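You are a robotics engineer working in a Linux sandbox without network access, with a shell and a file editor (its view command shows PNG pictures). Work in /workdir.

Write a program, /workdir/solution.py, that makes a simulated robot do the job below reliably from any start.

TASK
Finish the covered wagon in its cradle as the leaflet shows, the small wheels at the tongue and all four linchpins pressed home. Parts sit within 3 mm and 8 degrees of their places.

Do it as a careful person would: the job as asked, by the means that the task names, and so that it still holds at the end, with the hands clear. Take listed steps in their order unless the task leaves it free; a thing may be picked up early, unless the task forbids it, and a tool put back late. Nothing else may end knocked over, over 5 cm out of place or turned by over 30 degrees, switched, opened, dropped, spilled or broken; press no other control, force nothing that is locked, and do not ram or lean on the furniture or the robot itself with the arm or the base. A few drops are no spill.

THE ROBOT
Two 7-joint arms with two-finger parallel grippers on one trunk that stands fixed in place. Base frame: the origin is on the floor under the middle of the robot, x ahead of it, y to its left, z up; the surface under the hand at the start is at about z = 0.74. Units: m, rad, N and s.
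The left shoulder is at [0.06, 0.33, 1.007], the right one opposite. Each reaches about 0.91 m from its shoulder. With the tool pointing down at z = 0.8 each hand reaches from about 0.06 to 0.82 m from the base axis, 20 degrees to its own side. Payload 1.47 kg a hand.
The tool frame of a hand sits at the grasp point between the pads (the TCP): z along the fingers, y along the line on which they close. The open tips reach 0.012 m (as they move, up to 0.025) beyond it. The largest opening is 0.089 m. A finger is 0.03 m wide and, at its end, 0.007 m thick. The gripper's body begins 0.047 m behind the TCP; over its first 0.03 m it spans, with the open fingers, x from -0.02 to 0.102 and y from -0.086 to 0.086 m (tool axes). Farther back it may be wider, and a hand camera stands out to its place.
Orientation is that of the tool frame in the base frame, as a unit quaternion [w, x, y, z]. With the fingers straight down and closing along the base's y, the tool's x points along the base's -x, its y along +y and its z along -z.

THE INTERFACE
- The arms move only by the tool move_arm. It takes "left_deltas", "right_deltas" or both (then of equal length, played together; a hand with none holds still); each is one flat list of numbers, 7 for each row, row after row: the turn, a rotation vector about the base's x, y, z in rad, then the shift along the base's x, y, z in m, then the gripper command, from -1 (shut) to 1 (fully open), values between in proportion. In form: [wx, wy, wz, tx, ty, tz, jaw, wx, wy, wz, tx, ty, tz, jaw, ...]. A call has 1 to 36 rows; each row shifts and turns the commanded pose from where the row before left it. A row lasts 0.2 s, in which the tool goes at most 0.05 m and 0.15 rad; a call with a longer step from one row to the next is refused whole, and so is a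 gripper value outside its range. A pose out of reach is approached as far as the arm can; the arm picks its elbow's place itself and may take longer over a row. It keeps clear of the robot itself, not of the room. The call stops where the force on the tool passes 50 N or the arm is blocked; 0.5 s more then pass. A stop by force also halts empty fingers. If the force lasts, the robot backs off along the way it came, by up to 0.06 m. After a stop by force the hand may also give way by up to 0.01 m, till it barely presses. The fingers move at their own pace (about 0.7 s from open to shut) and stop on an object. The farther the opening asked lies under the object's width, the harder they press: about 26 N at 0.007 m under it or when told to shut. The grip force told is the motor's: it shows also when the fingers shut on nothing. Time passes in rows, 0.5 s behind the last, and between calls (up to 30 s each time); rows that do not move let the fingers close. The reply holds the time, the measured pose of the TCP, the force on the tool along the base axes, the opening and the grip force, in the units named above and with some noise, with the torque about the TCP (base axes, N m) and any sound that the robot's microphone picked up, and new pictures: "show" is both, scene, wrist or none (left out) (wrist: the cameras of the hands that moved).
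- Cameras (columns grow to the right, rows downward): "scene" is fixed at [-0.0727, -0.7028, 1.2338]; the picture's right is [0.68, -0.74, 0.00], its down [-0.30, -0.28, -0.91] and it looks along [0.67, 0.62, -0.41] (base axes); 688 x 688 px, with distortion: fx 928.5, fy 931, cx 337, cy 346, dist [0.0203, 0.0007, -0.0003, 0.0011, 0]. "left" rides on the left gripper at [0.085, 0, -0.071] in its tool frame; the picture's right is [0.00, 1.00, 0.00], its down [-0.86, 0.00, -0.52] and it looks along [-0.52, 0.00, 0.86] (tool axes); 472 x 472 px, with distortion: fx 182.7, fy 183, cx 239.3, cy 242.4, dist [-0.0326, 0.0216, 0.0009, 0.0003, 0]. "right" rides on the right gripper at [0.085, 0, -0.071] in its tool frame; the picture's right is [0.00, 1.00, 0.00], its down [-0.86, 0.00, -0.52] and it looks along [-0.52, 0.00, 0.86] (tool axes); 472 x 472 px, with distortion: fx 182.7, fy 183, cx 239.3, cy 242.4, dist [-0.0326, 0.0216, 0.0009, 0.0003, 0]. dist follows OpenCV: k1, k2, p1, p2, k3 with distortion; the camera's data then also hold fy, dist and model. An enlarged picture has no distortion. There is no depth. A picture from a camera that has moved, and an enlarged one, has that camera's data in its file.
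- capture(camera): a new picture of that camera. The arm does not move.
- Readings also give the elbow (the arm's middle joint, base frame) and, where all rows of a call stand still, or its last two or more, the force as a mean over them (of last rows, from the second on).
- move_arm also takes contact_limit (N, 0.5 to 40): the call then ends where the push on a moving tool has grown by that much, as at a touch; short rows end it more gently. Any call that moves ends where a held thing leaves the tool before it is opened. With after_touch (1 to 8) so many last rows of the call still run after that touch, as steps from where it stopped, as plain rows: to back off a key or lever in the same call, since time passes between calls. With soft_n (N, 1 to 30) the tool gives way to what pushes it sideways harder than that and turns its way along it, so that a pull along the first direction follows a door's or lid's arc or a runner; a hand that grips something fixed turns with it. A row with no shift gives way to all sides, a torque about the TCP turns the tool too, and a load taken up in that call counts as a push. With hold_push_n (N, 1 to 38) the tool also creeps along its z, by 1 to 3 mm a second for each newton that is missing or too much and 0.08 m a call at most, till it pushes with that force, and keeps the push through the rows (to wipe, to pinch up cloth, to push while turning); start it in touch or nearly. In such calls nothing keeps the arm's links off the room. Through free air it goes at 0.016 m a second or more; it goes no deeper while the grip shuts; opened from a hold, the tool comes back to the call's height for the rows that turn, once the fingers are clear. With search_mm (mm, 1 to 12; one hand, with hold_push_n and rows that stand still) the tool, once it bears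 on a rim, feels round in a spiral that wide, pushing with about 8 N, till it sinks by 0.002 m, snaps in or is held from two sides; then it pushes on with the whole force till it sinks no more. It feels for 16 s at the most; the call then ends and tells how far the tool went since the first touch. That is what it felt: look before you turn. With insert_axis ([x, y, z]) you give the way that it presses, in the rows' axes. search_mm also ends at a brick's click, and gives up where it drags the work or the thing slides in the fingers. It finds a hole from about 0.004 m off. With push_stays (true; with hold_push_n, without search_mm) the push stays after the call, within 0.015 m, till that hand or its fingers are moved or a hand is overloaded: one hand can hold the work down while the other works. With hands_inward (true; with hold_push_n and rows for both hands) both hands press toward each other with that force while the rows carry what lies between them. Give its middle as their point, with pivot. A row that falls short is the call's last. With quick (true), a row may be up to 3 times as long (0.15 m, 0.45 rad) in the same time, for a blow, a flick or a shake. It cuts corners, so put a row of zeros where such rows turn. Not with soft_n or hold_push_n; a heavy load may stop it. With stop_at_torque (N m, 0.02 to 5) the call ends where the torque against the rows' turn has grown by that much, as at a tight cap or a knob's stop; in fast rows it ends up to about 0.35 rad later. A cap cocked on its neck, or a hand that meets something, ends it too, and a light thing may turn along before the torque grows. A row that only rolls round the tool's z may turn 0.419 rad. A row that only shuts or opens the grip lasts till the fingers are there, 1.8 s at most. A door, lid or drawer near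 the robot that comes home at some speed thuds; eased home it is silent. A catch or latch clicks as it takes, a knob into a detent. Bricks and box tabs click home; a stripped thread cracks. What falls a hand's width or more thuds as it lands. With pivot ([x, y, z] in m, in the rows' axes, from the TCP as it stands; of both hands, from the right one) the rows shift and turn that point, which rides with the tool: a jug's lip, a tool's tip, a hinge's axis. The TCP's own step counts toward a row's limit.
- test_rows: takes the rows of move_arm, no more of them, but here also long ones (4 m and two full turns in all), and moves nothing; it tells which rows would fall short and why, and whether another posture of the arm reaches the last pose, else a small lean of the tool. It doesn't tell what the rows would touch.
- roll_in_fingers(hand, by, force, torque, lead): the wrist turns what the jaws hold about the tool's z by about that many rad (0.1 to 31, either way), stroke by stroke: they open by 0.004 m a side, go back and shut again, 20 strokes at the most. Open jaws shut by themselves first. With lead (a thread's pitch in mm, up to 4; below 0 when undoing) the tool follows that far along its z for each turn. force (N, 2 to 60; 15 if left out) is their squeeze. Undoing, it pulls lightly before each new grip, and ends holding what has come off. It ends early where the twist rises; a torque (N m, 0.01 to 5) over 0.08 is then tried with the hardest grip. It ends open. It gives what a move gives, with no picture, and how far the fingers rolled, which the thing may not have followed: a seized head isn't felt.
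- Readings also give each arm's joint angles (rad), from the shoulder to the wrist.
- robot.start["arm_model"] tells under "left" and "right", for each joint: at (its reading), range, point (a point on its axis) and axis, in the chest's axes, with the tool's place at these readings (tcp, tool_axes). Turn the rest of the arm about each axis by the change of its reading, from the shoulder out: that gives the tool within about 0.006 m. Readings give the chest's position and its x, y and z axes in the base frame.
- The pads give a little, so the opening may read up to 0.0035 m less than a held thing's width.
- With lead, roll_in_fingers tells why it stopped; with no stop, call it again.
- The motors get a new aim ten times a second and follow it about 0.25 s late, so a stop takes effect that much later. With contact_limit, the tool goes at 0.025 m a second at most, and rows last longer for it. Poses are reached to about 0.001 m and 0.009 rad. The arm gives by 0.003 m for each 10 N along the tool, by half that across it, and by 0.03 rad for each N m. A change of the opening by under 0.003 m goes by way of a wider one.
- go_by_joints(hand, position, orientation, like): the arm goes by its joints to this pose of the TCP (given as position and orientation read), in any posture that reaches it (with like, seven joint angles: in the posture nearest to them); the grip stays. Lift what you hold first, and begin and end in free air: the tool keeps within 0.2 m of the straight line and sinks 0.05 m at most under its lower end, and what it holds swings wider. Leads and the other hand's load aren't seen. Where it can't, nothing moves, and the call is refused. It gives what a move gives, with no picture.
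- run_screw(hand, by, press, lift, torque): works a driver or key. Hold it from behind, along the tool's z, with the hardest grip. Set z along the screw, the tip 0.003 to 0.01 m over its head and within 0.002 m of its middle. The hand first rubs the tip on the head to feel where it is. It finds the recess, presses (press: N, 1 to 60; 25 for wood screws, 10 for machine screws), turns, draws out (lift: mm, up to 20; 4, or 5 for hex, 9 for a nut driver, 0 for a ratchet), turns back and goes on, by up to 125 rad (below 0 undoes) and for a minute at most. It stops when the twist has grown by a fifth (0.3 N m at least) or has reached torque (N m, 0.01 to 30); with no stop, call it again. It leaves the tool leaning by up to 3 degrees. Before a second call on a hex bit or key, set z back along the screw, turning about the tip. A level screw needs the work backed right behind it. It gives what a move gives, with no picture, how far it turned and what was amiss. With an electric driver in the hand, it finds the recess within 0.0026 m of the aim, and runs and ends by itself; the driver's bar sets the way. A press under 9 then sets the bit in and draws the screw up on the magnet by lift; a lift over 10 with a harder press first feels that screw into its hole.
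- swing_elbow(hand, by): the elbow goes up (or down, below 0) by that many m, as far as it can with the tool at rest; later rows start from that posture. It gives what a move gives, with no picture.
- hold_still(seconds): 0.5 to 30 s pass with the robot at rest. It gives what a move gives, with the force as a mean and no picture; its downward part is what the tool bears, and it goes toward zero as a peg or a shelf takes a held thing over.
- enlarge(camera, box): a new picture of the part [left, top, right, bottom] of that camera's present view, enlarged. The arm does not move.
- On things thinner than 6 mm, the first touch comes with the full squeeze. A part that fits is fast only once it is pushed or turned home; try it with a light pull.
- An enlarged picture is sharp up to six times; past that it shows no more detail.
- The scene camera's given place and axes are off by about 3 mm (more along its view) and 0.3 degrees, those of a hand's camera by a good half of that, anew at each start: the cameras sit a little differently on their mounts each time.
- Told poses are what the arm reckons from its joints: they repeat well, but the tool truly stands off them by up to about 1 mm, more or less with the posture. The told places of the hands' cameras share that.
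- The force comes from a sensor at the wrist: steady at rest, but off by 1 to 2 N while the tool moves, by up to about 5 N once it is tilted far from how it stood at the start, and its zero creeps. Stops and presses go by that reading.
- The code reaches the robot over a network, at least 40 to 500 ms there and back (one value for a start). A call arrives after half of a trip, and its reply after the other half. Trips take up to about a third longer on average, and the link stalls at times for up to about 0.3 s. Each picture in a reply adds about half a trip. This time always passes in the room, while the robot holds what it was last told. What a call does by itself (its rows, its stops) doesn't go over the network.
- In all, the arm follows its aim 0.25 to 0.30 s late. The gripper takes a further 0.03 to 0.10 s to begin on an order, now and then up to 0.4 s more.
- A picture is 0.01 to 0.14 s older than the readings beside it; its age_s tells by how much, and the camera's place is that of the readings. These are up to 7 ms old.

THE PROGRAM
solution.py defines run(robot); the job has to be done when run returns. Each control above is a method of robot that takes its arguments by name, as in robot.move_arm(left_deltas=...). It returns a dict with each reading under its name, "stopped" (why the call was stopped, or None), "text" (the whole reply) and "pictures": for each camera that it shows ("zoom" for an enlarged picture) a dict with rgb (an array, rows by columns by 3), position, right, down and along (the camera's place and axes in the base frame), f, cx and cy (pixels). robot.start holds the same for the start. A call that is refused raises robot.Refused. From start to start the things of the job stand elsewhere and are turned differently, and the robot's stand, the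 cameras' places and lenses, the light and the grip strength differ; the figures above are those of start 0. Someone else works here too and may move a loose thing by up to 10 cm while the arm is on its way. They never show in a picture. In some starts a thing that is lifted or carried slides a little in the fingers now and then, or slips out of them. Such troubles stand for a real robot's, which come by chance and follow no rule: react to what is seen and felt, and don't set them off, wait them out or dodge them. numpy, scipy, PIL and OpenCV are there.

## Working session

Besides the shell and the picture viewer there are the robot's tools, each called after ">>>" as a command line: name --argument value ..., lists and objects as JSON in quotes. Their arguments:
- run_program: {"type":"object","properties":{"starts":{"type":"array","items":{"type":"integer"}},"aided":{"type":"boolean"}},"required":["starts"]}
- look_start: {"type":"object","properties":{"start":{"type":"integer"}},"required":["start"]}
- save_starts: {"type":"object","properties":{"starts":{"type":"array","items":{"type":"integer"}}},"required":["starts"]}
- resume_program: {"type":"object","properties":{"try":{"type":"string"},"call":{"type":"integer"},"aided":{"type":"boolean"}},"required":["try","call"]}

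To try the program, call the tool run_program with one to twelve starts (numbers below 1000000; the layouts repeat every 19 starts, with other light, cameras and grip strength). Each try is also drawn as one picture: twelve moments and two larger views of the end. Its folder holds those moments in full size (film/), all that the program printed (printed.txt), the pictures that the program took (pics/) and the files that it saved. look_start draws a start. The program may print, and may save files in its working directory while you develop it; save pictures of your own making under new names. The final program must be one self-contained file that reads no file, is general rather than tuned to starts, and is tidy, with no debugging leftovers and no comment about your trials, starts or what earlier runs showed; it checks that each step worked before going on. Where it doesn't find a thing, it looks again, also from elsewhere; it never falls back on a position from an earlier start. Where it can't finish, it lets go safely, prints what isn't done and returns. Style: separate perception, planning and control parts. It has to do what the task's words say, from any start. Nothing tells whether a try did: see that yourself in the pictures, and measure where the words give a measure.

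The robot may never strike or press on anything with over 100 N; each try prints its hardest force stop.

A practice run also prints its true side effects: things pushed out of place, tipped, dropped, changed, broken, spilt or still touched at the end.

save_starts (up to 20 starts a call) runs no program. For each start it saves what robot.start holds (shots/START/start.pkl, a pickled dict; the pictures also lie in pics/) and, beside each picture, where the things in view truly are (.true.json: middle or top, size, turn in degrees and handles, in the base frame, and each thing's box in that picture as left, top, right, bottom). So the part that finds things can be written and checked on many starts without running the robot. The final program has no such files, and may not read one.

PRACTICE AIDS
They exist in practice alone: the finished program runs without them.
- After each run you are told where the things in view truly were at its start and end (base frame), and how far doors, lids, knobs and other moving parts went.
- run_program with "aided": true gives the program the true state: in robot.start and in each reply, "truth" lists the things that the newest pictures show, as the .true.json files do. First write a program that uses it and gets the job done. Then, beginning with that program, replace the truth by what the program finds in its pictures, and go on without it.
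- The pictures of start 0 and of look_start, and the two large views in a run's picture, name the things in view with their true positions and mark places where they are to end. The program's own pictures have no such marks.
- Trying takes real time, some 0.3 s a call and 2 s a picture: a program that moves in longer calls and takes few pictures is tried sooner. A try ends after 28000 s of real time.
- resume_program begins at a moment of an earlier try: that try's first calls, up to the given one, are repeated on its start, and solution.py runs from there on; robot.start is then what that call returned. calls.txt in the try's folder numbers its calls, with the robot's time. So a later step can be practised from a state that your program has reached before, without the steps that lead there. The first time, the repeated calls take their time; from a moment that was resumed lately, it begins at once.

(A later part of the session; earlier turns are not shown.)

```bash
cd /workdir; cat src/a_geometry.py src/b_kit.py
```

```text
"""Assembles the covered wagon in its cradle, in the order of the leaflet.

The file has five parts: geometry, the model of the kit, perception, planning and control.
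Lengths are in metres; the drawings of the kit are in millimetres.
"""
import functools
import itertools

import cv2
import numpy as np
from scipy.ndimage import gaussian_filter
from scipy.spatial import ConvexHull
from scipy.spatial.transform import Rotation

MM = 0.001
DEG = np.pi / 180
EX, EY, EZ = np.eye(3)


# ======================================================================================
# Geometry
# ======================================================================================

def unit(v):
    v = np.asarray(v, float)
    return v / np.maximum(np.linalg.norm(v, axis=-1, keepdims=True), 1e-12)


def frame(rotation=None, position=(0, 0, 0)):
    pose = np.eye(4)
    if rotation is not None:
        pose[:3, :3] = rotation
    pose[:3, 3] = position
    return pose


def shift(vector):
    return frame(None, vector)


def turn(rotation_vector):
    return frame(Rotation.from_rotvec(rotation_vector).as_matrix())


def turn_about(point, rotation_vector):
    return shift(point) @ turn(rotation_vector) @ shift(-np.asarray(point))


def inverse(pose):
    return np.linalg.inv(pose)


def apply(pose, points):
    """The points moved by a pose, or by each of a stack of poses."""
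    if pose.ndim > 2:
        return points @ pose[..., :3, :3].swapaxes(-1, -2) + pose[..., None, :3, 3]
    return np.asarray(points) @ pose[:3, :3].T + pose[:3, 3]


def rotation_between(a, b):
    """Rotation vector, in base axes, that takes pose a to pose b."""
    return Rotation.from_matrix(b[:3, :3] @ a[:3, :3].T).as_rotvec()


def blend(a, b, part):
    """The pose that lies this part of the way from pose a to pose b."""
    return shift(part * (b - a)[:3, 3]) @ turn_about(a[:3, 3], part * rotation_between(a, b)) @ a


def swing(a, b):
    """Shortest rotation vector that takes direction a to direction b."""
    axis = np.cross(a, b)
    return unit(axis) * np.arctan2(np.linalg.norm(axis), np.dot(a, b))


def angle(a, b):
    return float(np.arccos(np.clip(unit(a) @ unit(b), -1, 1)))


def distance(a, b):
    return float(np.linalg.norm(np.subtract(a, b)))


def box(x, y, z):
    """Corners of a block, from its ranges in millimetres."""
    return np.array(list(itertools.product(x, y, z)), float) * MM


def lathe(profile, axis=2, at=(0, 0, 0), sides=32):
    """Corners of a turned piece, from (radius, height) pairs in millimetres."""
    a = np.arange(sides) * 2 * np.pi / sides
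    rings = [np.c_[r * np.cos(a), r * np.sin(a), np.full(sides, h)] for r, h in profile]
    return (np.roll(np.vstack(rings), axis - 2, axis=1) + at) * MM


def ring(radius, at, normal, squeeze=1.0, sides=32):
    """A round line on a flat face: the rim of a hole or a change of colour."""
    normal = np.asarray(normal, float)
    points = lathe([(radius, 0)], int(np.argmax(np.abs(normal))), sides=sides) * [squeeze, 1, 1]
    return np.vstack([points, points[:1]]) + np.multiply(at, MM), np.tile(normal, (sides + 1, 1))


def cloud(solids, spacing):
    """Points all over the surface of convex solids, their corners among them."""
    points = []
    for corners in solids:
        for triangle in corners[ConvexHull(corners).simplices]:
            count = int(np.linalg.norm(triangle - triangle[[1, 2, 0]], axis=1).max() / spacing * 2) + 1
            weights = [(i, j, count - i - j) for i in range(count + 1) for j in range(count + 1 - i)]
            points.append(np.array(weights) @ triangle / count)
    points = np.vstack(points)
    points = points[np.argsort(-np.abs(points - points.mean(0)).sum(1))]
    kept = np.unique(np.floor(points / spacing), axis=0, return_index=True)[1]
    return np.vstack([points[kept], *solids])


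class Shape:
    """Convex solids and lines on them, sampled along every edge that a camera could see.

    Blanks are solids that only hide things. Of a dark shape only the outline shows.
    """

    def __init__(self, solids, lines=(), blanks=(), spacing=0.001, dark=False):
        self.solids, self.spacing, self.dark = list(solids) + list(blanks), spacing, dark
        self.corners = np.vstack(self.solids)
        self.planes = []
        edges = []
        for index, corners in enumerate(self.solids):
            hull = ConvexHull(corners)
            self.planes.append(np.unique(hull.equations.round(7), axis=0))
            if index < len(solids):
                edges += self._hull_edges(hull)
        for points, normals in lines:
            edges += [(points[k], points[k + 1], normals[k], normals[k], True) for k in range(len(points) - 1)]
        start, end, face_a, face_b, sharp = (np.array(column) for column in zip(*edges))
        length = np.linalg.norm(end - start, axis=1)
        count = np.maximum(1, np.round(length / spacing)).astype(int)
        edge = np.repeat(np.arange(len(count)), count)
        part = np.concatenate([(np.arange(n) + 0.5) / n for n in count])[:, None]
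        self.points = start[edge] * (1 - part) + end[edge] * part
        self.tangents = unit(end - start)[edge]
        self.face_a, self.face_b, self.sharp = face_a[edge], face_b[edge], sharp[edge]
        self.weights = (length / count / spacing)[edge]
        self.bounds = [(c.mean(0), np.linalg.norm(c - c.mean(0), axis=1).max()) for c in self.solids]
        self.middle = (self.corners.min(0) + self.corners.max(0)) / 2
        self.radius = np.linalg.norm(self.corners - self.middle, axis=1).max()

    @staticmethod
    def _hull_edges(hull):
        normals = hull.equations[:, :3]
        edges = []
        for face, (corners, others) in enumerate(zip(hull.simplices, hull.neighbors)):
            for k, other in enumerate(others):
                cosine = normals[face] @ normals[other]
                if other > face and cosine < 1 - 1e-7:
                    a, b = hull.points[np.delete(corners, k)]
                    edges.append((a, b, normals[face], normals[other], cosine < np.cos(50 * DEG)))
        return edges

    def hides(self, points, eye, slack=0.0003):
        """Which of the points lie behind or in this shape as seen from the eye (all in its frame)."""
        hidden = np.zeros(len(points), bool)
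        rays = eye - points
        squares = np.maximum((rays ** 2).sum(1), 1e-12)
        for planes, (centre, radius) in zip(self.planes, self.bounds):
            along = np.clip(((centre - points) * rays).sum(1) / squares, 0, 1)
            near = ~hidden & (((points + along[:, None] * rays - centre) ** 2).sum(1) < radius ** 2)
            if near.any():
                height = points[near] @ planes[:, :3].T + planes[:, 3] + slack
                rate = rays[near] @ planes[:, :3].T
                crossing = -height / np.where(np.abs(rate) < 1e-12, 1e-12, rate)
                enter = np.where(rate < 0, crossing, 0).max(1).clip(0)
                leave = np.where(rate >= 0, crossing, 1).min(1).clip(None, 1)
                hidden[near] = enter < leave
        return hidden

    def edges_seen(self, eye):
        """Indices of the edge samples that show from the eye, given in the shape's frame."""
        view = unit(eye - self.points)
        a, b = (self.face_a * view).sum(1), (self.face_b * view).sum(1)
        chosen = np.flatnonzero(((a > 0) != (b > 0)) | (self.sharp & (np.minimum(a, b) > 0.12)))
        chosen = chosen[~self.hides(self.points[chosen], eye, 0.0001)]
        if self.dark:
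            chosen = chosen[~self.hides(self.points[chosen], 2 * self.points[chosen] - eye, 0.00002)]
        return chosen

    def gap(self, points):
        """A lower bound of each point's distance from the shape, negative inside it."""
        return np.min([(points @ p[:, :3].T + p[:, 3]).max(-1) for p in self.planes], axis=0)


# ======================================================================================
# The kit, the bench and the gripper
# ======================================================================================

TABLE = 0.74
BOARD_THICKNESS = 0.009
BENCH = ((-0.24, 0.55), (-0.575, 0.575))   # x and y from the cradle; a wall or a machine may adjoin
WIDEST = 0.0889
MIRROR = np.array([1, -1, 1])


class Kind:
    """A sort of loose part.

    painted: points just inside it that show its paint from any side.
    steady, shaky: the directions of the part that may point up as it lies; it is only set down steady.
    grips: closing axis, width, and the points of the part that the pads should cover.
    twins: the turns that leave it looking the same.
    """

    def __init__(self, name, shape, paint, painted, steady, shaky, grips, twins):
        self.name, self.shape, self.paint, self.painted = name, shape, paint, painted
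        self.steady, self.rests, self.grips = steady, steady + shaky, grips
        self.twins, self.is_round = np.array(twins), len(twins) > 2
        self.points = cloud(shape.solids, 0.003)

    def resting(self, up, spot, heading=0.0):
        """Pose in which the part lies on a level spot, its middle over it."""
        tip_over = turn(swing(up, EZ) if up[2] > -1 else np.pi * EX)
        pose = turn(heading * EZ) @ tip_over @ shift(-self.shape.middle)
        return shift(spot - EZ * self.lowest(pose)) @ pose

    def twist(self, a, b):
        """The angle by which two poses of the part look turned against each other."""
        traces = np.einsum("ij,nji->n", b[:3, :3].T @ a[:3, :3], self.twins[:, :3, :3])
        return float(np.arccos(np.clip((traces.max() - 1) / 2, -1, 1)))

    def attitudes(self):
        """The poses in which it can lie with its middle at the origin, turned in small steps."""
        poses = []
        for up, heading in itertools.product(self.rests, np.arange(0, 360, 15) * DEG):
            pose = self.resting(up, np.zeros(3), heading)
            if all(self.twist(pose, other) > 9 * DEG for other in poses):
                poses.append(shift(-self.centre(pose)) @ pose)
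        return np.array(poses)

    def levelled(self, pose, tolerance):
        """The pose set straight about the part's middle, if it is that near to a way of lying."""
        across = np.cross(EZ, pose[:3, 2])
        if self.is_round and np.linalg.norm(across) > 0.5:
            pose = pose @ turn(EZ * np.arctan2(across @ pose[:3, 1], across @ pose[:3, 0]))
        ups = np.array([pose[:3, :3] @ twin[:3, :3] @ up for twin in self.twins for up in self.rests])
        up = ups[ups[:, 2].argmax()]
        return turn_about(self.centre(pose), swing(up, EZ)) @ pose if angle(up, EZ) < tolerance else pose

    def lowest(self, pose):
        return apply(pose, self.shape.corners)[:, 2].min()

    def centre(self, pose):
        return apply(pose, self.shape.middle)


def line_between(a, b):
    return np.linspace(a, b, 9) * MM


SPINS = [turn(k * 15 * DEG * EZ) for k in range(24)]


def make_wheel(name, radius):
    shape = Shape([lathe([(radius, -4), (radius, 4)], sides=48), lathe([(11, -7), (11, 7)])],
                  [ring(r, (0, 0, k * z), (0, 0, k)) for k in (-1, 1) for r, z in ((6.3, 7), (radius - 5.5, 4))])
    grips = [(EX, 2 * radius * MM, line_between((0, 0, -4), (0, 0, 4)))]
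    painted = lathe([(r, k * z) for r, z in ((radius - 7, 3), (9, 6)) for k in (-1, 1)], sides=16)
    return Kind(name, shape, "red", painted, [EZ], [EY], grips, SPINS + [spin @ turn(np.pi * EX) for spin in SPINS])


def make_pin():
    shape = Shape([lathe([(6, 14), (6, 25.2), (5.5, 26.5), (4.2, 27)]),
                   lathe([(1, 0), (1.9, 1.5), (1.9, 14)], sides=16)], spacing=0.0005)
    grips = [(EX, 0.012, line_between((0, 0, 17.5), (0, 0, 25))), (EX, 0.0038, line_between((0, 0, 2), (0, 0, 9)))]
    painted = lathe([(5, 15), (5, 20), (4.5, 26), (0.5, 8)], sides=10)
    return Kind("linchpin", shape, "yellow", painted, [EY], [EZ, -EZ], grips, SPINS)


def make_barrel():
    shape = Shape([lathe([(9.7, 0), (11.1, 6.5), (11.5, 14), (11.1, 21.5), (9.7, 28)]),
                   lathe([(11.5, 5.2), (11.5, 6.6)]), lathe([(11.5, 21.4), (11.5, 22.8)])],
                  [ring(2.85, (0, 0, 0), -EZ)], spacing=0.0007)
    grips = [(EX, 0.023, line_between((0, 0, z), (0, 0, z + 9))) for z in (13.5, 5.5)]
    painted = lathe([(8.5, 1), (10, 14), (8.5, 27)], sides=12)
    return Kind("barrel", shape, "brown", painted, [EZ, EY], [-EZ], grips, SPINS)


def make_seat():
    shape = Shape([box((-23, 23), (-10.6, 11), (0, 16)), box((-25, 25), (-12.6, 12), (16, 20)),
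                   box((-25, 25), (7.6, 12), (20, 36))], [ring(2.85, (x, 0, 0), -EZ) for x in (-14, 14)])
    ends = (((0, -8, 18), (0, 8, 18)), ((0, -12, 18), (0, -3, 18)), ((0, 10, 24), (0, 10, 35)))
    grips = [(EX, 0.05, line_between(*end)) for end in ends] + [(EY, 0.0246, line_between((-9, 0, 18), (9, 0, 18)))]
    painted = np.vstack([box(np.linspace(-22, 22, 5), (-9.5, 10), (1, 10)),
                         box(np.linspace(-24, 24, 5), (-11.5, 0, 11), (18,)),
                         box(np.linspace(-24, 24, 5), (10,), (27, 35))])
    return Kind("seat", shape, "green", painted, [EZ, -EY], [EY, EX, -EX], grips, [np.eye(4)])


def make_hood():
    a = np.linspace(0, np.pi, 25)
    across, up = np.r_[27, 27 * np.cos(a), -27], np.r_[9, 33 + 27 * np.sin(a), 9]
    normals = np.c_[np.r_[1, np.cos(a), -1], 0 * up, np.r_[0, np.sin(a), 0]]

    def section(y):
        return np.c_[across, np.full(len(up), y), up] * MM

    shape = Shape([np.vstack([section(-46), section(46)]), box((-20.75, 20.75), (-40.5, 40.5), (0, 9))],
                  [ring(17, (0, k * 46, 34), k * EY, 0.8) for k in (-1, 1)]
                  + [(section(k * y), normals) for k in (-1, 1) for y in (12, 15.2, 38.8, 42)], spacing=0.002)
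    grips = [(EX, 0.054, line_between((0, y - 8, 20), (0, y + 8, 30))) for y in (0, -24, 24)]
    grips += [(EZ, 0.06, line_between((0, y - 8, 30), (0, y + 8, 30))) for y in (0, -24, 24)]
    painted = np.vstack([section(y)[::2] for y in np.linspace(-46, 46, 5)]) * 0.94 + 2 * MM * EZ
    return Kind("hood", shape, "cream", painted, [EZ, EY], [EX, -EZ], grips, [np.eye(4), turn(np.pi * EZ)])


SMALL_WHEEL, LARGE_WHEEL = make_wheel("small wheel", 22.5), make_wheel("large wheel", 27.5)
PIN, BARREL, SEAT, HOOD = make_pin(), make_barrel(), make_seat(), make_hood()
KINDS = (HOOD, SEAT, LARGE_WHEEL, SMALL_WHEEL, BARREL, PIN)

# The wagon's frame: on the table under the cradle's middle, x away from the tongue.
AXLES = ((-50, 45), (45, 50))
PIN_HOLE = 53.6
PEGS = ((-63, -14), (-63, 14), (82, -14), (82, 14))


def make_body():
    solids = [box((-79.9, 97.7), (-26.9, 26.9), (62, 67.9)),
              box((-39.9, 51.8), (-26.9, -21.8), (67.9, 89.7)), box((-39.9, 51.8), (21.8, 26.9), (67.9, 89.7)),
              box((-39.9, -35), (-21.8, 21.8), (67.9, 89.7)), box((47, 51.8), (-21.8, 21.8), (67.9, 89.7)),
              box((-119.8, -50), (-3.8, 3.8), (47, 51.9)), box((-107.8, -102.2), (-21.8, 21.8), (51.9, 56.8))]
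    solids += [lathe([(2.5, 68), (2.5, 75.4), (1.9, 76)], at=(x, y, 0), sides=16) for x, y in PEGS]
    lines = []
    a = np.arange(17) * np.pi / 8
    dx, dy = 2.2 * np.cos(a), 2.2 * np.sin(a)
    dz = np.sqrt(36 - dx ** 2)
    for x, z in AXLES:
        solids += [lathe([(4.7, -63), (6, -61.7), (6, 61.7), (4.7, 63)], 1, (x, 0, z)),
                   box((x - 7, x + 7), (-31, 31), (z - 6, 62))]
        lines += [(np.c_[x + dx, y + dy, z + dz] * MM, np.c_[dx, 0 * a, dz] / 6) for y in (-PIN_HOLE, PIN_HOLE)]
    return Shape(solids, lines)


def make_board(side):
    """A board with its pin block and its two wheel stands, which lie on the wagon's side of it."""
    solids = [box((-95, 95), (-100, 100), (0, 9)), box((-50, 50), (0, 24), (9, 26)),
              box((-72, -24), (60, 80), (9, 17)), box((16, 68), (60, 80), (9, 17))]
    solids = [corners * [1, -side, 1] for corners in solids]
    return Shape(solids[:2], [ring(2.3, (x, -side * 12, 26), EZ) for x in (-28, 28)], solids[2:], spacing=0.002)


BODY = make_body()
CRADLE = Shape([box((-85, 85), (-65, 65), (0, 10))] + [box((-20, 10), (27.6 * k, 35.4 * k), (10, 82)) for k in (-1, 1)],
               blanks=[box((-38, 38), (-27, 27), (10, 62))], spacing=0.002)
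BOX_RIM = np.vstack([line_between((-37.5, 24.4 * k, 89), (49.4, 24.4 * k, 89)) for k in (-1, 1)]
                    + [line_between((x, -24.4, 89), (x, 24.4, 89)) for x in (-37.5, 49.4)])
BOARD_FACE = box(np.linspace(-93, 93, 13), np.linspace(-98, 98, 13), (9,))
BOARDS = {side: make_board(side) for side in (-1, 1)}
LEAFLET = Shape([np.vstack([box((0, 190), (-210, 210), (0,)), box((140, 144), (-210, 210), (265,))])], spacing=0.005)


class Place:
    """Where a part belongs on the wagon, the direction in which it goes on, and how far.

    shorts: how far from home the part may be let go, to be pushed the rest of the way.
    """

    def __init__(self, name, kind, position, rotation=(0, 0, 0), way=-EZ, stroke=8, shorts=(0,)):
        self.name, self.kind, self.way = name, kind, np.asarray(way)
        self.stroke, self.shorts = stroke * MM, np.multiply(shorts, MM)
        self.pose = shift(np.multiply(position, MM)) @ turn(rotation)

    def before(self, length):
        """The part's pose on the wagon at this distance from home."""
        return shift(-length * self.way) @ self.pose

    def remaining(self, pose):
        """How far a part in this pose on the wagon still has to go."""
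        return float((self.kind.centre(self.pose) - self.kind.centre(pose)) @ self.way)


def make_places():
    places = []
    for side, name in ((-1, "left"), (1, "right")):
        for (x, z), end, wheel in zip(AXLES, ("front", "rear"), (SMALL_WHEEL, LARGE_WHEEL)):
            places.append(Place(f"{name} {end} wheel", wheel, (x, side * 38, z), np.pi / 2 * EX, -side * EY, 32, (14,)))
        for (x, z), end in zip(AXLES, ("front", "rear")):
            places.append(Place(f"{name} {end} linchpin", PIN, (x, side * PIN_HOLE, z - 8), stroke=14, shorts=(0, 7)))
    places += [Place(f"{name} barrel", BARREL, (82, y, 68)) for name, y in (("left", -14), ("right", 14))]
    places.append(Place("seat", SEAT, (-63, 0, 68), -np.pi / 2 * EZ))
    places.append(Place("hood", HOOD, (6, 0, 81), np.pi / 2 * EZ, stroke=9))
    return places


PLACES = make_places()


def fingertip(opening):
    """How far the tips reach beyond the TCP; the fingers swing on parallel links."""
    return np.sqrt(0.055 ** 2 - (opening / 2 - 0.009) ** 2) - 0.03004


def finger_solids(opening):
    """The blades of the fingers, and their thicker ends behind them, in the tool's frame."""
    y, z = opening / 2 / MM, fingertip(opening) / MM
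    blade = np.vstack([box((-x, x), (y, y + 6.2), (z - back,)) for x, back in ((16, 38), (16, 4), (15, 1.2), (12, 0))])
    solids = [blade, box((-16, 16), (y + 6, y + 11.7), (z - 38, z - 19))]
    return solids + [corners * MIRROR for corners in solids]


def hand_solids(opening):
    """The rest of the gripper: knuckles, housing, camera and wrist."""
    y, z = opening / 2 / MM, fingertip(opening) / MM
    knuckle = np.vstack([box((-14, 14), (y + 3, y + 13), (z - 38,)), box((-10, 10), (y, y + 34), (z - 58,)),
                         box((-10, 10), (y, y + 38), (z - 70,)), box((-10, 10), (20, 48), (-98,))])
    housing = np.vstack([box((-20, 20), (-36, 36), (-47,)), box((-26, 30), (-46, 46), (-77,)),
                         lathe([(42, -150)], sides=12)])
    camera = np.vstack([box((70, 102), (-16, 16), (-90, -57)), box((35,), (-6, 6), (-132, -115))])
    return [knuckle, knuckle * MIRROR, housing, camera, box((-58, -30), (-22, 22), (-128, -88)),
            lathe([(45, -150), (45, -240)], sides=12)]


@functools.lru_cache(maxsize=64)
def gripper_shape(opening):
    """The fingers as the hand's camera sees them, past their rounded corners."""
    y, z = opening / 2 / MM, fingertip(opening) / MM
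    finger = [box((-14.6, 13.2), (y, y + 1.1), (z - 33, z - 1.4)), box((-17, 17), (y + 1.1, y + 6), (z - 38, z - 4.1))]
    back = box((-16, 16), (y + 6, y + 11.7), (z - 40, z - 20.3))
    return Shape(finger + [corners * MIRROR for corners in finger],
                 blanks=[back, back * MIRROR] + hand_solids(opening)[:3], dark=True)


def on_table(pose):
    """The nearest pose that stands level on the table."""
    return shift((*pose[:2, 3], TABLE)) @ turn(np.arctan2(pose[1, 0], pose[0, 0]) * EZ)


class Part:
    """A part of the kit, where it was last seen or left."""

    def __init__(self, kind, pose):
        self.kind, self.pose = kind, pose

    @property
    def centre(self):
        return self.kind.centre(self.pose)


class Bench:
    """All that is known to be on the bench. Parts on the wagon are kept in the wagon's frame."""

    def __init__(self, wagon):
        self.wagon, self.furniture, self.loose, self.mounted = wagon, [], [], {}

    @property
    def cradle(self):
        return on_table(self.wagon)

    def things(self, without=(), loose=True):
        """Shapes and poses; the wagon's body, a loose part or a place may be left out."""
        things = {BODY: (BODY, self.wagon), CRADLE: (CRADLE, self.cradle)}
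        things.update({place: (place.kind.shape, self.wagon @ pose) for place, pose in self.mounted.items()})
        things.update({part: (part.kind.shape, part.pose) for part in self.loose if loose})
        return [thing for key, thing in things.items() if key not in without] + self.furniture
```

```bash
cd /workdir; cat src/c_perception.py
```

```text
# ======================================================================================
# Perception
# ======================================================================================

LEAST_MERIT = 0.36


def camera_pose(picture):
    axes = np.transpose([picture[key] for key in ("right", "down", "along")])
    return frame(Rotation.from_matrix(axes).as_matrix(), picture["position"])


def ramp(value, low, high):
    return np.clip((value - low) / (high - low), 0, 1)


def paint_maps(rgb, white):
    """How much each pixel looks like each paint: 1 if it surely does, 0.5 if it may be that paint in shade."""
    light = np.log(np.minimum(rgb / white, 255 / white.max()) + 6).astype(np.float32)
    a, b, level = light[..., 0] - light[..., 1], light[..., 1] - light[..., 2], light.max(2)
    shade = 0.5 * ramp(level - np.percentile(level, 85), -1.1, -1.6)
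    red = ramp(a - 1.5 * b, 0.2, 0.45)
    return {"red": np.maximum(red, shade),
            "yellow": ramp(b - a, 0.3, 0.5) * ramp(b, 0.45, 0.7) * ramp(a, -0.15, -0.05),
            "green": np.maximum(ramp(a, -0.08, -0.18) * ramp(b, -0.03, 0.07), 0.6 * shade),
            "blue": ramp(a + b, -0.25, -0.5) * ramp(b, -0.05, -0.15),
            "brown": np.maximum(ramp(a, 0.28, 0.38) * ramp(a - b, -0.13, -0.04) * (1 - red), shade),
            "tan": ramp(a + b, 0.15, 0.3) * ramp(a, 0.05, 0.12),
            "cream": ramp(a + 2 * b, 0.05, 0.14) * ramp(a, 0.17, 0.12) * ramp(a, -0.1, -0.03) * ramp(b, 0.5, 0.35)
            * ramp(shade, 0.3, 0)}


class View:
    """One picture of a hand's camera, with the gripper that stands in its way."""

    def __init__(self, picture, correction, tool, opening, white):
        self.camera = camera_pose(picture) @ correction
        self.eye, self.focal = self.camera[:3, 3], picture["f"]
        self.lens = np.array([[self.focal, 0, picture["cx"]], [0, self.focal, picture["cy"]], [0, 0, 1]])
        self.matrix = self.lens @ inverse(self.camera)[:3]
        self.gripper = (gripper_shape(round(opening, 4)), tool)
        self.rgb = cv2.GaussianBlur(picture["rgb"].astype(np.float32), (0, 0), 0.8)
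        self.size, self.white = len(self.rgb), white
        gx, gy = (cv2.Scharr(self.rgb, -1, *order, scale=1 / 32) for order in ((1, 0), (0, 1)))
        level = cv2.dilate(self.rgb.max(2), np.ones((9, 9), np.uint8)) + 15
        self.structure = np.dstack([(a * b).mean(2) / level ** 2 for a, b in ((gx, gx), (gx, gy), (gy, gy))])

    def paints(self):
        return paint_maps(self.rgb, self.white)

    def project(self, points):
        """Pixels and depths of points."""
        seen = points @ self.matrix[:, :3].T + self.matrix[:, 3]
        depth = np.maximum(seen[..., 2], 1e-3)
        return seen[..., :2] / depth[..., None], depth

    def sample(self, image, points, outside):
        """The values of a map of this view where the rows of points show."""
        pixels = self.project(np.atleast_2d(points))[0].astype(np.float32)
        pixels = pixels if pixels.ndim > 2 else pixels[None]
        return cv2.remap(image, pixels, None, cv2.INTER_LINEAR, borderValue=outside)

    def uncovered(self, screens):
        """A map that is 1 where neither the gripper nor a screen covers the picture."""
        free = np.ones((self.size, self.size), np.float32)
        for shape, pose in (self.gripper, *screens):
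            for corners in shape.solids:
                pixels, depth = self.project(apply(pose, corners))
                if (depth > 0.01).sum() > 2:
                    hull = cv2.convexHull(pixels[depth > 0.01].clip(-9999, 9999).astype(np.int32))
                    cv2.fillConvexPoly(free, hull, 0)
        return cv2.erode(free, np.ones((7, 7), np.uint8))

    def shows(self, points, screens=()):
        """Which points lie in the picture and behind none of the screens, given as (shape, pose)."""
        pixels = self.project(points)[0]
        shown = ((pixels > 2) & (pixels < self.size - 3)).all(1)
        for shape, pose in screens:
            back = inverse(pose)
            shown[shown] = ~shape.hides(apply(back, points[shown]), apply(back, self.eye))
        return shown

    def edge_strength(self, direction):
        """A map (0 to 1) of the edges whose normal has this direction."""
        c, s = np.cos(direction), np.sin(direction)
        across = self.structure @ np.float32([c * c, 2 * c * s, s * s])
        energy = np.maximum(0, across - 8 * (self.structure[..., 0] + self.structure[..., 2] - across))
        return (energy / (energy + 0.03 ** 2)) ** 2

    def crossings(self, pixels, normals, reach):
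        """Offsets and strengths (0 to 1) of the edges that cross each line through a pixel along its normal."""
        steps = np.arange(-reach - 1, reach + 2)
        grid = (pixels[:, None] + steps[:, None] * normals[:, None]).astype(np.float32)
        xx, xy, yy = np.moveaxis(cv2.remap(self.structure, grid, None, cv2.INTER_LINEAR), 2, 0)
        across = xx * normals[:, :1] ** 2 + 2 * xy * normals[:, :1] * normals[:, 1:] + yy * normals[:, 1:] ** 2
        slope = np.sqrt(np.maximum(across, 0))
        before, here, after = slope[:, :-2], slope[:, 1:-1], slope[:, 2:]
        energy = np.maximum(0, across - 4 * (xx + yy - across))[:, 1:-1] * ((here >= before) & (here > after))
        nudge = np.clip((after - before) / np.maximum(4 * here - 2 * before - 2 * after, 1e-9), -0.5, 0.5)
        return steps[1:-1] + nudge, energy / (energy + 0.03 ** 2)


class Edges:
    """The edges that a shape should show in a view, and the edges that the picture has near them."""

    def __init__(self, shape, pose, view, screens, reach):
        index = shape.edges_seen(apply(inverse(pose), view.eye))
        self.scale = view.focal / view.project(apply(pose, shape.middle))[1]
        stride = max(1, int(2 / (shape.spacing * self.scale)), len(index) // 900)
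        index = index[::stride]
        if shape is not view.gripper[0]:
            screens = [*screens, view.gripper]
        self.index = index = index[view.shows(apply(pose, shape.points[index]), screens)]
        points = apply(pose, shape.points[index])
        self.pixels, depth = view.project(points)
        rates = (view.matrix[:2, :3] - self.pixels[:, :, None] * view.matrix[2, :3]) / depth[:, None, None]
        along = (rates @ (shape.tangents[index] @ pose[:3, :3].T)[:, :, None])[..., 0]
        self.normals = normals = unit(along[:, ::-1] * (1, -1))
        self.lengths = shape.weights[index] * shape.spacing * stride * np.linalg.norm(along, axis=1) / self.scale
        by_shift = (normals[:, None] @ rates)[:, 0]
        self.rates = np.hstack([by_shift, np.cross(points - apply(pose, shape.middle), by_shift)])
        self.offsets = self.strengths = np.zeros((0, 1))
        if len(index) and reach:
            self.offsets, self.strengths = view.crossings(self.pixels, normals, int(min(reach * self.scale, 80)) + 2)

    def matches(self, motion, blur):
        """For each edge point after the motion: how well it is met, its miss, and the miss to be expected."""
        sigma = np.hypot(blur * self.scale, 0.6)
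        misses = self.offsets - (self.rates @ motion)[:, None]
        votes = self.strengths ** 2 * np.exp(-0.5 * (misses / sigma) ** 2)
        return votes.max(1), (votes * misses).sum(1) / (votes.sum(1) + 1e-9), sigma


class Fit:
    """Where a shape was found: its pose, the share of its edges that were met, and their length."""

    def __init__(self, pose, support, length):
        self.pose, self.support, self.length = pose, support, length


def leeway(shifts, turns, axes=np.eye(3), pivot=(0, 0, 0)):
    """Stiffness that ties a fit to its first guess.

    The spreads (mm, degrees) hold along the given axes, for a pivot at this offset from the shape's middle.
    """
    spreads = np.r_[np.ones(3) * shifts * MM, np.ones(3) * turns * DEG]
    lever = np.block([[axes.T, axes.T @ np.cross(pivot, np.eye(3))], [np.zeros((3, 3)), axes.T]])
    return lever.T @ np.diag(spreads ** -2.0) @ lever


def fit(shape, guess, views, stiffness, reach, finest, screens=(), start=None):
    """Moves a shape until its edges lie on those of the pictures, looking ever less far for them."""
    pose = guess if start is None else start
    levels = max(2, int(np.log(reach / finest) / np.log(1.7)) + 2)
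    for blur in np.geomspace(reach, finest, levels):
        sets = [Edges(shape, pose, view, screens, 3 * blur) for view in views]
        middle = apply(pose, shape.middle)
        strayed = np.r_[middle - apply(guess, shape.middle), rotation_between(guess, pose)]
        motion = np.zeros(6)
        for _ in range(5):
            curvature, pull = stiffness.copy(), -stiffness @ (strayed + motion)
            for edges in sets:
                met, miss, sigma = edges.matches(motion, blur)
                weights = edges.lengths / 0.003 * met / sigma ** 2
                curvature += edges.rates.T @ (edges.rates * weights[:, None])
                pull += edges.rates.T @ (weights * miss)
            motion += np.linalg.solve(curvature, pull)
        pose = shift(motion[:3]) @ turn_about(middle, motion[3:]) @ pose
    length = sum(edges.lengths.sum() for edges in sets)
    met = sum(edges.lengths @ edges.matches(motion, finest)[0] for edges in sets)
    return Fit(pose, met / max(length, 1e-6), length)


def camera_correction(view):
    """How the camera truly sits on its mount, from an uncorrected view of the open fingers; and the fit."""
    shape, tool = view.gripper
    found = fit(shape, tool, [view], leeway(2, 0.15, pivot=view.eye - apply(tool, shape.middle)), 0.003, 0.0001)
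    return inverse(view.camera) @ tool @ inverse(found.pose) @ view.camera, found


def white_of(view):
    """The colour cast of a camera, from the grey bench ahead of its hand."""
    x, y = view.gripper[1][:2, 3]
    spots = np.array(list(itertools.product(x + np.linspace(0, 0.2, 40), y + np.linspace(-0.2, 0.3, 80), [TABLE])))
    rgb = view.sample(view.rgb, spots, 0)[0]
    rgb = rgb[(rgb.min(1) > 50) & (rgb.max(1) < 248) & (rgb.max(1) < 1.45 * rgb.min(1))]
    return np.median(rgb / rgb.mean(1, keepdims=True), axis=0) if len(rgb) > 20 else np.ones(3)


class Search:
    """Looks for things of one paint in several views: first for the paint itself, then for their edges."""

    CELL = 0.004

    def __init__(self, paint, views, screens=(), covers=()):
        """Screens may stand before what is sought; whatever shows on covers is not looked at."""
        self.views, self.screens = views, list(screens)
        self.free = [view.uncovered(covers) for view in views]
        self.maps = [np.where(free > 0, view.paints[paint], np.float32(0.4)) for view, free in zip(views, self.free)]

    def spots(self, low, high, radius, count, ground=None):
        """The points of a region, over the ground, round which the views agree on most paint; the best first."""
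        columns, rows = (np.subtract(high, low)[:2] / self.CELL).astype(int)
        heights = np.arange(low[2], high[2], 1.5 * self.CELL)
        votes, seen = np.zeros((2, len(heights), rows, columns), np.float32)
        for view, free, paint in zip(self.views, self.free, self.maps):
            layers = cv2.blur(np.dstack([ramp(paint, 0.5, 1), free]), (3, 3))
            for k, height in enumerate(heights):
                plane = np.array([[self.CELL, 0, low[0]], [0, self.CELL, low[1]], [0, 0, height], [0, 0, 1]])
                flat = cv2.warpPerspective(layers, view.matrix @ plane, (columns, rows),
                                           flags=cv2.INTER_LINEAR | cv2.WARP_INVERSE_MAP)
                votes[k] += flat[..., 0]
                seen[k] += flat[..., 1]
        y, x = np.mgrid[:rows, :columns]
        if ground:
            votes *= heights[:, None, None] > ground.height(np.dstack([x, y]) * self.CELL + low[:2], 0.003) + 0.002
        votes = gaussian_filter(votes / (seen + 1), np.array([1 / 1.5, 1, 1]) * radius / 4 / self.CELL)
        best, spots = votes.max(0), []
        while len(spots) < count and best.max() > 0.02:
            j, i = np.unravel_index(best.argmax(), best.shape)
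            spots.append(np.array([low[0] + i * self.CELL, low[1] + j * self.CELL, heights[votes[:, j, i].argmax()]]))
            best[np.hypot(x - i, y - j) * self.CELL < radius + self.CELL] = 0
        return spots

    def near(self, spot):
        """The views that show the spot, with their maps."""
        return [(view, paint) for view, free, paint in zip(self.views, self.free, self.maps)
                if view.sample(free, spot, 0).item() > 0.5]

    @staticmethod
    def coverage(points, poses, near):
        """The share of the points that show the paint, for each pose."""
        placed = apply(poses, points)
        return np.mean([view.sample(paint, placed, 0.4).mean(1) for view, paint in near], axis=0)

    def slide(self, points, poses, near, step, level=False):
        """The poses shifted to where the points show most paint, and their coverage."""
        moves = np.array(list(itertools.product((0, -1, 1), (0, -1, 1), (0,) if level else (0, -1, 1))))
        for size in step * np.array([1, 1, 0.6, 0.35, 0.2]):
            tried = np.repeat(poses[:, None], len(moves), 1)
            tried[..., :3, 3] += size * moves
            scores = self.coverage(points, tried.reshape(-1, 4, 4), near).reshape(len(poses), -1)
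            poses = tried[np.arange(len(poses)), scores.argmax(1)]
        return poses, scores.max(1)


def find_standing(shape, painted, search, region, radius, headings):
    """Fit of a thing that stands upright on the bench, from the points of it that show the paint sought."""
    middle = painted.mean(0)
    low, high = (np.r_[corner, TABLE + middle[2] + k * MM] for k, corner in enumerate(region))
    fits = []
    for spot in search.spots(low, high, radius, 2):
        poses = np.array([shift(spot) @ turn(heading * EZ) @ shift(-middle) for heading in headings])
        poses, scores = search.slide(painted, poses, list(zip(search.views, search.maps)), radius / 4, level=True)
        fits += [fit(shape, pose, search.views, leeway((8, 8, 0.7), (0.2, 0.2, 5)), 0.005, 0.0005, search.screens)
                 for pose in poses[np.argsort(-scores)[:3]]]
    return max(fits, key=lambda found: found.support * found.length, default=Fit(None, 0, 0))


def find_wagon(views):
    return find_standing(BODY, BOX_RIM, Search("blue", views), ((0.3, -0.3), (0.85, 0.3)), 0.06,
                         np.arange(-24, 25, 4) * DEG)


def find_board(side, cradle, views):
    search = Search("tan", views, covers=[(BODY, cradle), (CRADLE, cradle)])
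    region = cradle[:2, 3] + np.sort([(-0.15, side * 0.15), (0.1, side * 0.42)], axis=0)
    return find_standing(BOARDS[side], BOARD_FACE, search, region, 0.14, np.arange(-30, 31, 3) * DEG)


def find_leaflet(cradle, views):
    guesses = [cradle @ shift((x, y, 0)) @ turn(heading * DEG * EZ)
               for x in np.arange(0.14, 0.29, 0.025) for y in np.arange(-0.12, 0.07, 0.045) for heading in (-9, 0)]
    fits = [fit(LEAFLET, guess, views, leeway((20, 20, 1), (0.3, 0.3, 6)), 0.012, 0.003) for guess in guesses]
    return max(fits, key=lambda found: found.support * found.length)


class Patch:
    """A small copy of a view's paint and edges round a spot, on which a shape is tried at all shifts at once."""

    RADIUS, REACH, HALF, DIRECTIONS = 24, 28, 64, 12

    def __init__(self, view, paint, spot, radius):
        self.view, self.spot = view, spot
        self.centre, depth = view.project(spot)
        self.zoom = self.RADIUS * depth / (radius * view.focal)
        warp = np.c_[self.zoom * np.eye(2), self.HALF - self.zoom * self.centre]
        size = (2 * self.HALF + 1,) * 2
        spread = np.ones((int(1 / self.zoom) | 1,) * 2, np.uint8)
        layers = []
        for direction in np.arange(self.DIRECTIONS) * np.pi / self.DIRECTIONS:
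            strength = cv2.dilate(view.edge_strength(direction), spread)
            strength = cv2.dilate(cv2.warpAffine(strength, warp, size, borderValue=0.25), np.ones((3, 3), np.uint8))
            layers.append(cv2.GaussianBlur(strength, (0, 0), 1))
        layers.append(cv2.warpAffine(paint, warp, size, borderValue=0.4))
        self.windows = np.lib.stride_tricks.sliding_window_view(np.array(layers), (2 * self.REACH + 1,) * 2, (1, 2))

    def offsets(self, moves):
        """Where these shifts of a shape lie in a table of scores."""
        return (self.zoom * (self.view.project(self.spot + moves)[0] - self.centre) + self.REACH)[None].astype("f")

    def _scores(self, layers, pixels, weights):
        corner = np.round(self.zoom * (pixels - self.centre)).astype(int) + self.HALF - self.REACH
        x, y = corner.clip(0, self.windows.shape[1] - 1).T
        return np.tensordot((weights / max(weights.sum(), 1e-9)).astype("f"), self.windows[layers, y, x], 1)

    def edge_scores(self, edges):
        layers = np.round(np.arctan2(*edges.normals.T[::-1]) / np.pi * self.DIRECTIONS).astype(int) % self.DIRECTIONS
        return self._scores(layers, edges.pixels, edges.lengths)

    def paint_scores(self, points):
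        return self._scores(-1, self.view.project(points)[0], np.ones(len(points)))


class PartSearch(Search):
    """Looks for the loose parts of one kind. The ground is the relief of all that they may lie on."""

    def __init__(self, kind, views, bench, ground):
        leaflet = [thing for thing in bench.furniture if thing[0] is LEAFLET]
        super().__init__(kind.paint, views, bench.things(loose=False), leaflet)
        self.kind, self.ground = kind, ground

    def merit(self, found, near):
        """How well a fit explains edges and paint; a part can neither hover nor sink into the bench."""
        points = apply(found.pose, self.kind.points)
        amiss = max(self.ground.clearance(points, 0.003), TABLE - points[:, 2].min())
        paint = self.coverage(self.kind.painted, found.pose[None], near).item()
        return np.sqrt(found.support * paint) * min(1, found.length / 0.05) - 0.3 * ramp(amiss, 0.003, 0.012)

    def guesses(self, spot, near):
        """The likeliest poses round a spot: every attitude is tried at every shift, against edges and paint."""
        kind = self.kind
        poses = shift(spot) @ kind.attitudes
        moves = np.array(list(itertools.product(np.linspace(-0.7, 0.7, 21), repeat=3))) * kind.shape.radius
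        scores, weights = np.zeros((len(poses), len(moves))), np.full((len(poses), 1), 0.1)
        for view, paint in near:
            patch = Patch(view, paint, spot, kind.shape.radius)
            offsets = patch.offsets(moves)
            for k, pose in enumerate(poses):
                edges = Edges(kind.shape, pose, view, self.screens, 0)
                weight = edges.lengths.sum() / kind.shape.radius
                table = patch.edge_scores(edges) + 0.5 * patch.paint_scores(apply(pose, kind.painted))
                scores[k] += weight * cv2.remap(table, offsets, None, cv2.INTER_LINEAR)[0]
                weights[k] += weight
        lowest = apply(poses, kind.shape.corners)[..., 2].min(1, keepdims=True) + moves[:, 2]
        scores = scores / weights - 0.5 * ramp(TABLE - lowest, 0.003, 0.012)
        poses[:, :3, 3] += moves[scores.argmax(1)]
        return poses[np.argsort(-scores.max(1))[:6]]

    def examine(self, spot, *known):
        """The best fit of the part near a spot, and its merit; poses known from before are tried as well."""
        near = sorted(self.near(spot), key=lambda pair: distance(pair[0].eye, spot) / pair[0].focal)[:5]
        if not near:
            return None, 0
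        shape, views = self.kind.shape, [view for view, _ in near]
        fits = [fit(shape, pose, views, leeway(4, 10), shape.radius / 12, 0.001, self.screens)
                for pose in (*known, *self.guesses(spot, near))]
        return max(((found, self.merit(found, near)) for found in fits), key=lambda pair: pair[1])

    def candidates(self, low, high, count):
        """Pairs of a merit and a part, for the likeliest spots of a region."""
        results = [self.examine(spot) for spot in self.spots(low, high, self.kind.shape.radius, count, self.ground)]
        return [(merit, Part(self.kind, found.pose)) for found, merit in results if merit > LEAST_MERIT]


def overlap(a, b):
    """Whether two parts would have to share space."""
    points = apply(inverse(a.pose) @ b.pose, b.kind.points)
    return distance(a.centre, b.centre) < 0.008 or (a.kind.shape.gap(points) < 0.001).mean() > 0.12


def hole_down(pose, views):
    """The pose of a barrel, turned over if the pictures show its hole at the other end."""
    spots = np.array(list(itertools.product(np.linspace(-8, 8, 33), repeat=2))) * MM
    spots = np.c_[spots, 0 * spots[:, 0]][np.hypot(*spots.T) < 0.008]
    middle = np.hypot(*spots[:, :2].T) < 0.0045
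    poses = [pose, turn_about(BARREL.centre(pose), np.pi * pose[:3, 0]) @ pose]
    evidence = [0, 0]
    for (k, end), view in itertools.product(enumerate(poses), views):
        facing = unit(end[:3, 3] - view.eye) @ end[:3, 2]
        if facing > 0.25 and view.shows(end[None, :3, 3], [view.gripper])[0]:
            light = view.sample(view.rgb, apply(end, spots), 0)[0, :, 0] + 6
            darkness = np.log(np.median(light) / np.percentile(light[middle], 20))
            evidence[k] += facing * np.log(np.median(light) / 6) * np.clip(darkness - 0.3, -0.3, 0.3)
    return poses[int(np.argmax(evidence))]


def find_parts(bench, ground, views):
    """The parts that are not on the wagon yet, as many of them as the views show."""
    low, high = (bench.cradle[:3, 3] + (*corner, z) for corner, z in zip(np.transpose(BENCH), (0.006, 0.135)))
    high[0] = low[0] + 0.56
    wanted = {kind: sum(place.kind is kind and place not in bench.mounted for place in PLACES) for kind in KINDS}
    candidates = []
    for kind in filter(wanted.get, KINDS):
        alike = sum(count for other, count in wanted.items() if other.paint == kind.paint)
        candidates += PartSearch(kind, views, bench, ground).candidates(low - 0.04 * EX, high, alike + 3)
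    known = [Part(place.kind, bench.wagon @ pose) for place, pose in bench.mounted.items()]
    parts = []
    for _, part in sorted(candidates, key=lambda pair: -pair[0]):
        if wanted[part.kind] and not any(overlap(other, part) for other in known + parts):
            wanted[part.kind] -= 1
            part.pose = part.kind.levelled(part.pose, (22 if part.kind in (PIN, BARREL) else 7) * DEG)
            if part.kind is BARREL:
                part.pose = hole_down(part.pose, views)
            gap = ground.clearance(apply(part.pose, part.kind.points), 0)
            part.pose = shift(-gap * EZ) @ part.pose if abs(gap) < 0.005 else part.pose
            parts.append(part)
    return parts


def find_again(part, bench, ground, views):
    """The exact pose of a part from near, or None if it is not where it was."""
    kind = part.kind
    search = PartSearch(kind, views, bench, ground)
    search.screens = bench.things(without=[part])
    found, merit = search.examine(part.centre, part.pose)
    if merit < LEAST_MERIT:
        return None
    pose = fit(kind.shape, found.pose, views, leeway(2, 4), 0.0012, 0.0002, search.screens).pose
    return kind.levelled(hole_down(pose, views) if kind is BARREL else pose, 3 * DEG)


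def find_body(bench, views, screens=()):
    """The wagon's body from near; it may have shifted or tipped a little in its cradle."""
    screens = bench.things(without=[BODY]) + list(screens)
    return fit(BODY, bench.wagon, views, leeway((1.5, 1.5, 1), (1.5, 1, 0.7)), 0.002, 0.00015, screens)


def find_held(kind, held, view):
    """The fit of a part in the fingers, which keep it in their plane but may have let it slide."""
    tool = view.gripper[1]
    guess, axes = tool @ held, tool[:3, :3]
    firm = fit(kind.shape, guess, [view], leeway((0.4, 0.15, 0.4), (1, 1.5, 1), axes), 0.001, 0.00012)
    down = unit(axes[:, 1] * axes[2, 1] - EZ)
    starts = [shift(slide * down) @ turn_about(kind.centre(guess), pitch * axes[:, 1]) @ guess
              for slide, pitch in ((0, 0), (0.003, 0), (0.007, 0), (0, 0.2), (0, -0.2))]
    slid = max((fit(kind.shape, start, [view], leeway((2, 0.2, 2), (2, 8, 2), axes), 0.002, 0.00012)
                for start in starts), key=lambda found: found.support)
    return slid if slid.support > firm.support + 0.08 else firm


def find_mounted(bench, place, short, views):
    """The fit of a part on its peg or in its hole, where it is expected this far from home."""
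    shape, way = place.kind.shape, np.abs(place.way)
    screens = bench.things(without=[place])
    stiffness = leeway(0.4 + 3 * way, 2, bench.wagon[:3, :3])
    fits = [fit(shape, bench.wagon @ place.before(length), views, stiffness, 0.0015, 0.0002, screens)
            for length in (short, 0, 0.3 * place.stroke, 0.6 * place.stroke)]
    return max(fits, key=lambda found: found.support)
```

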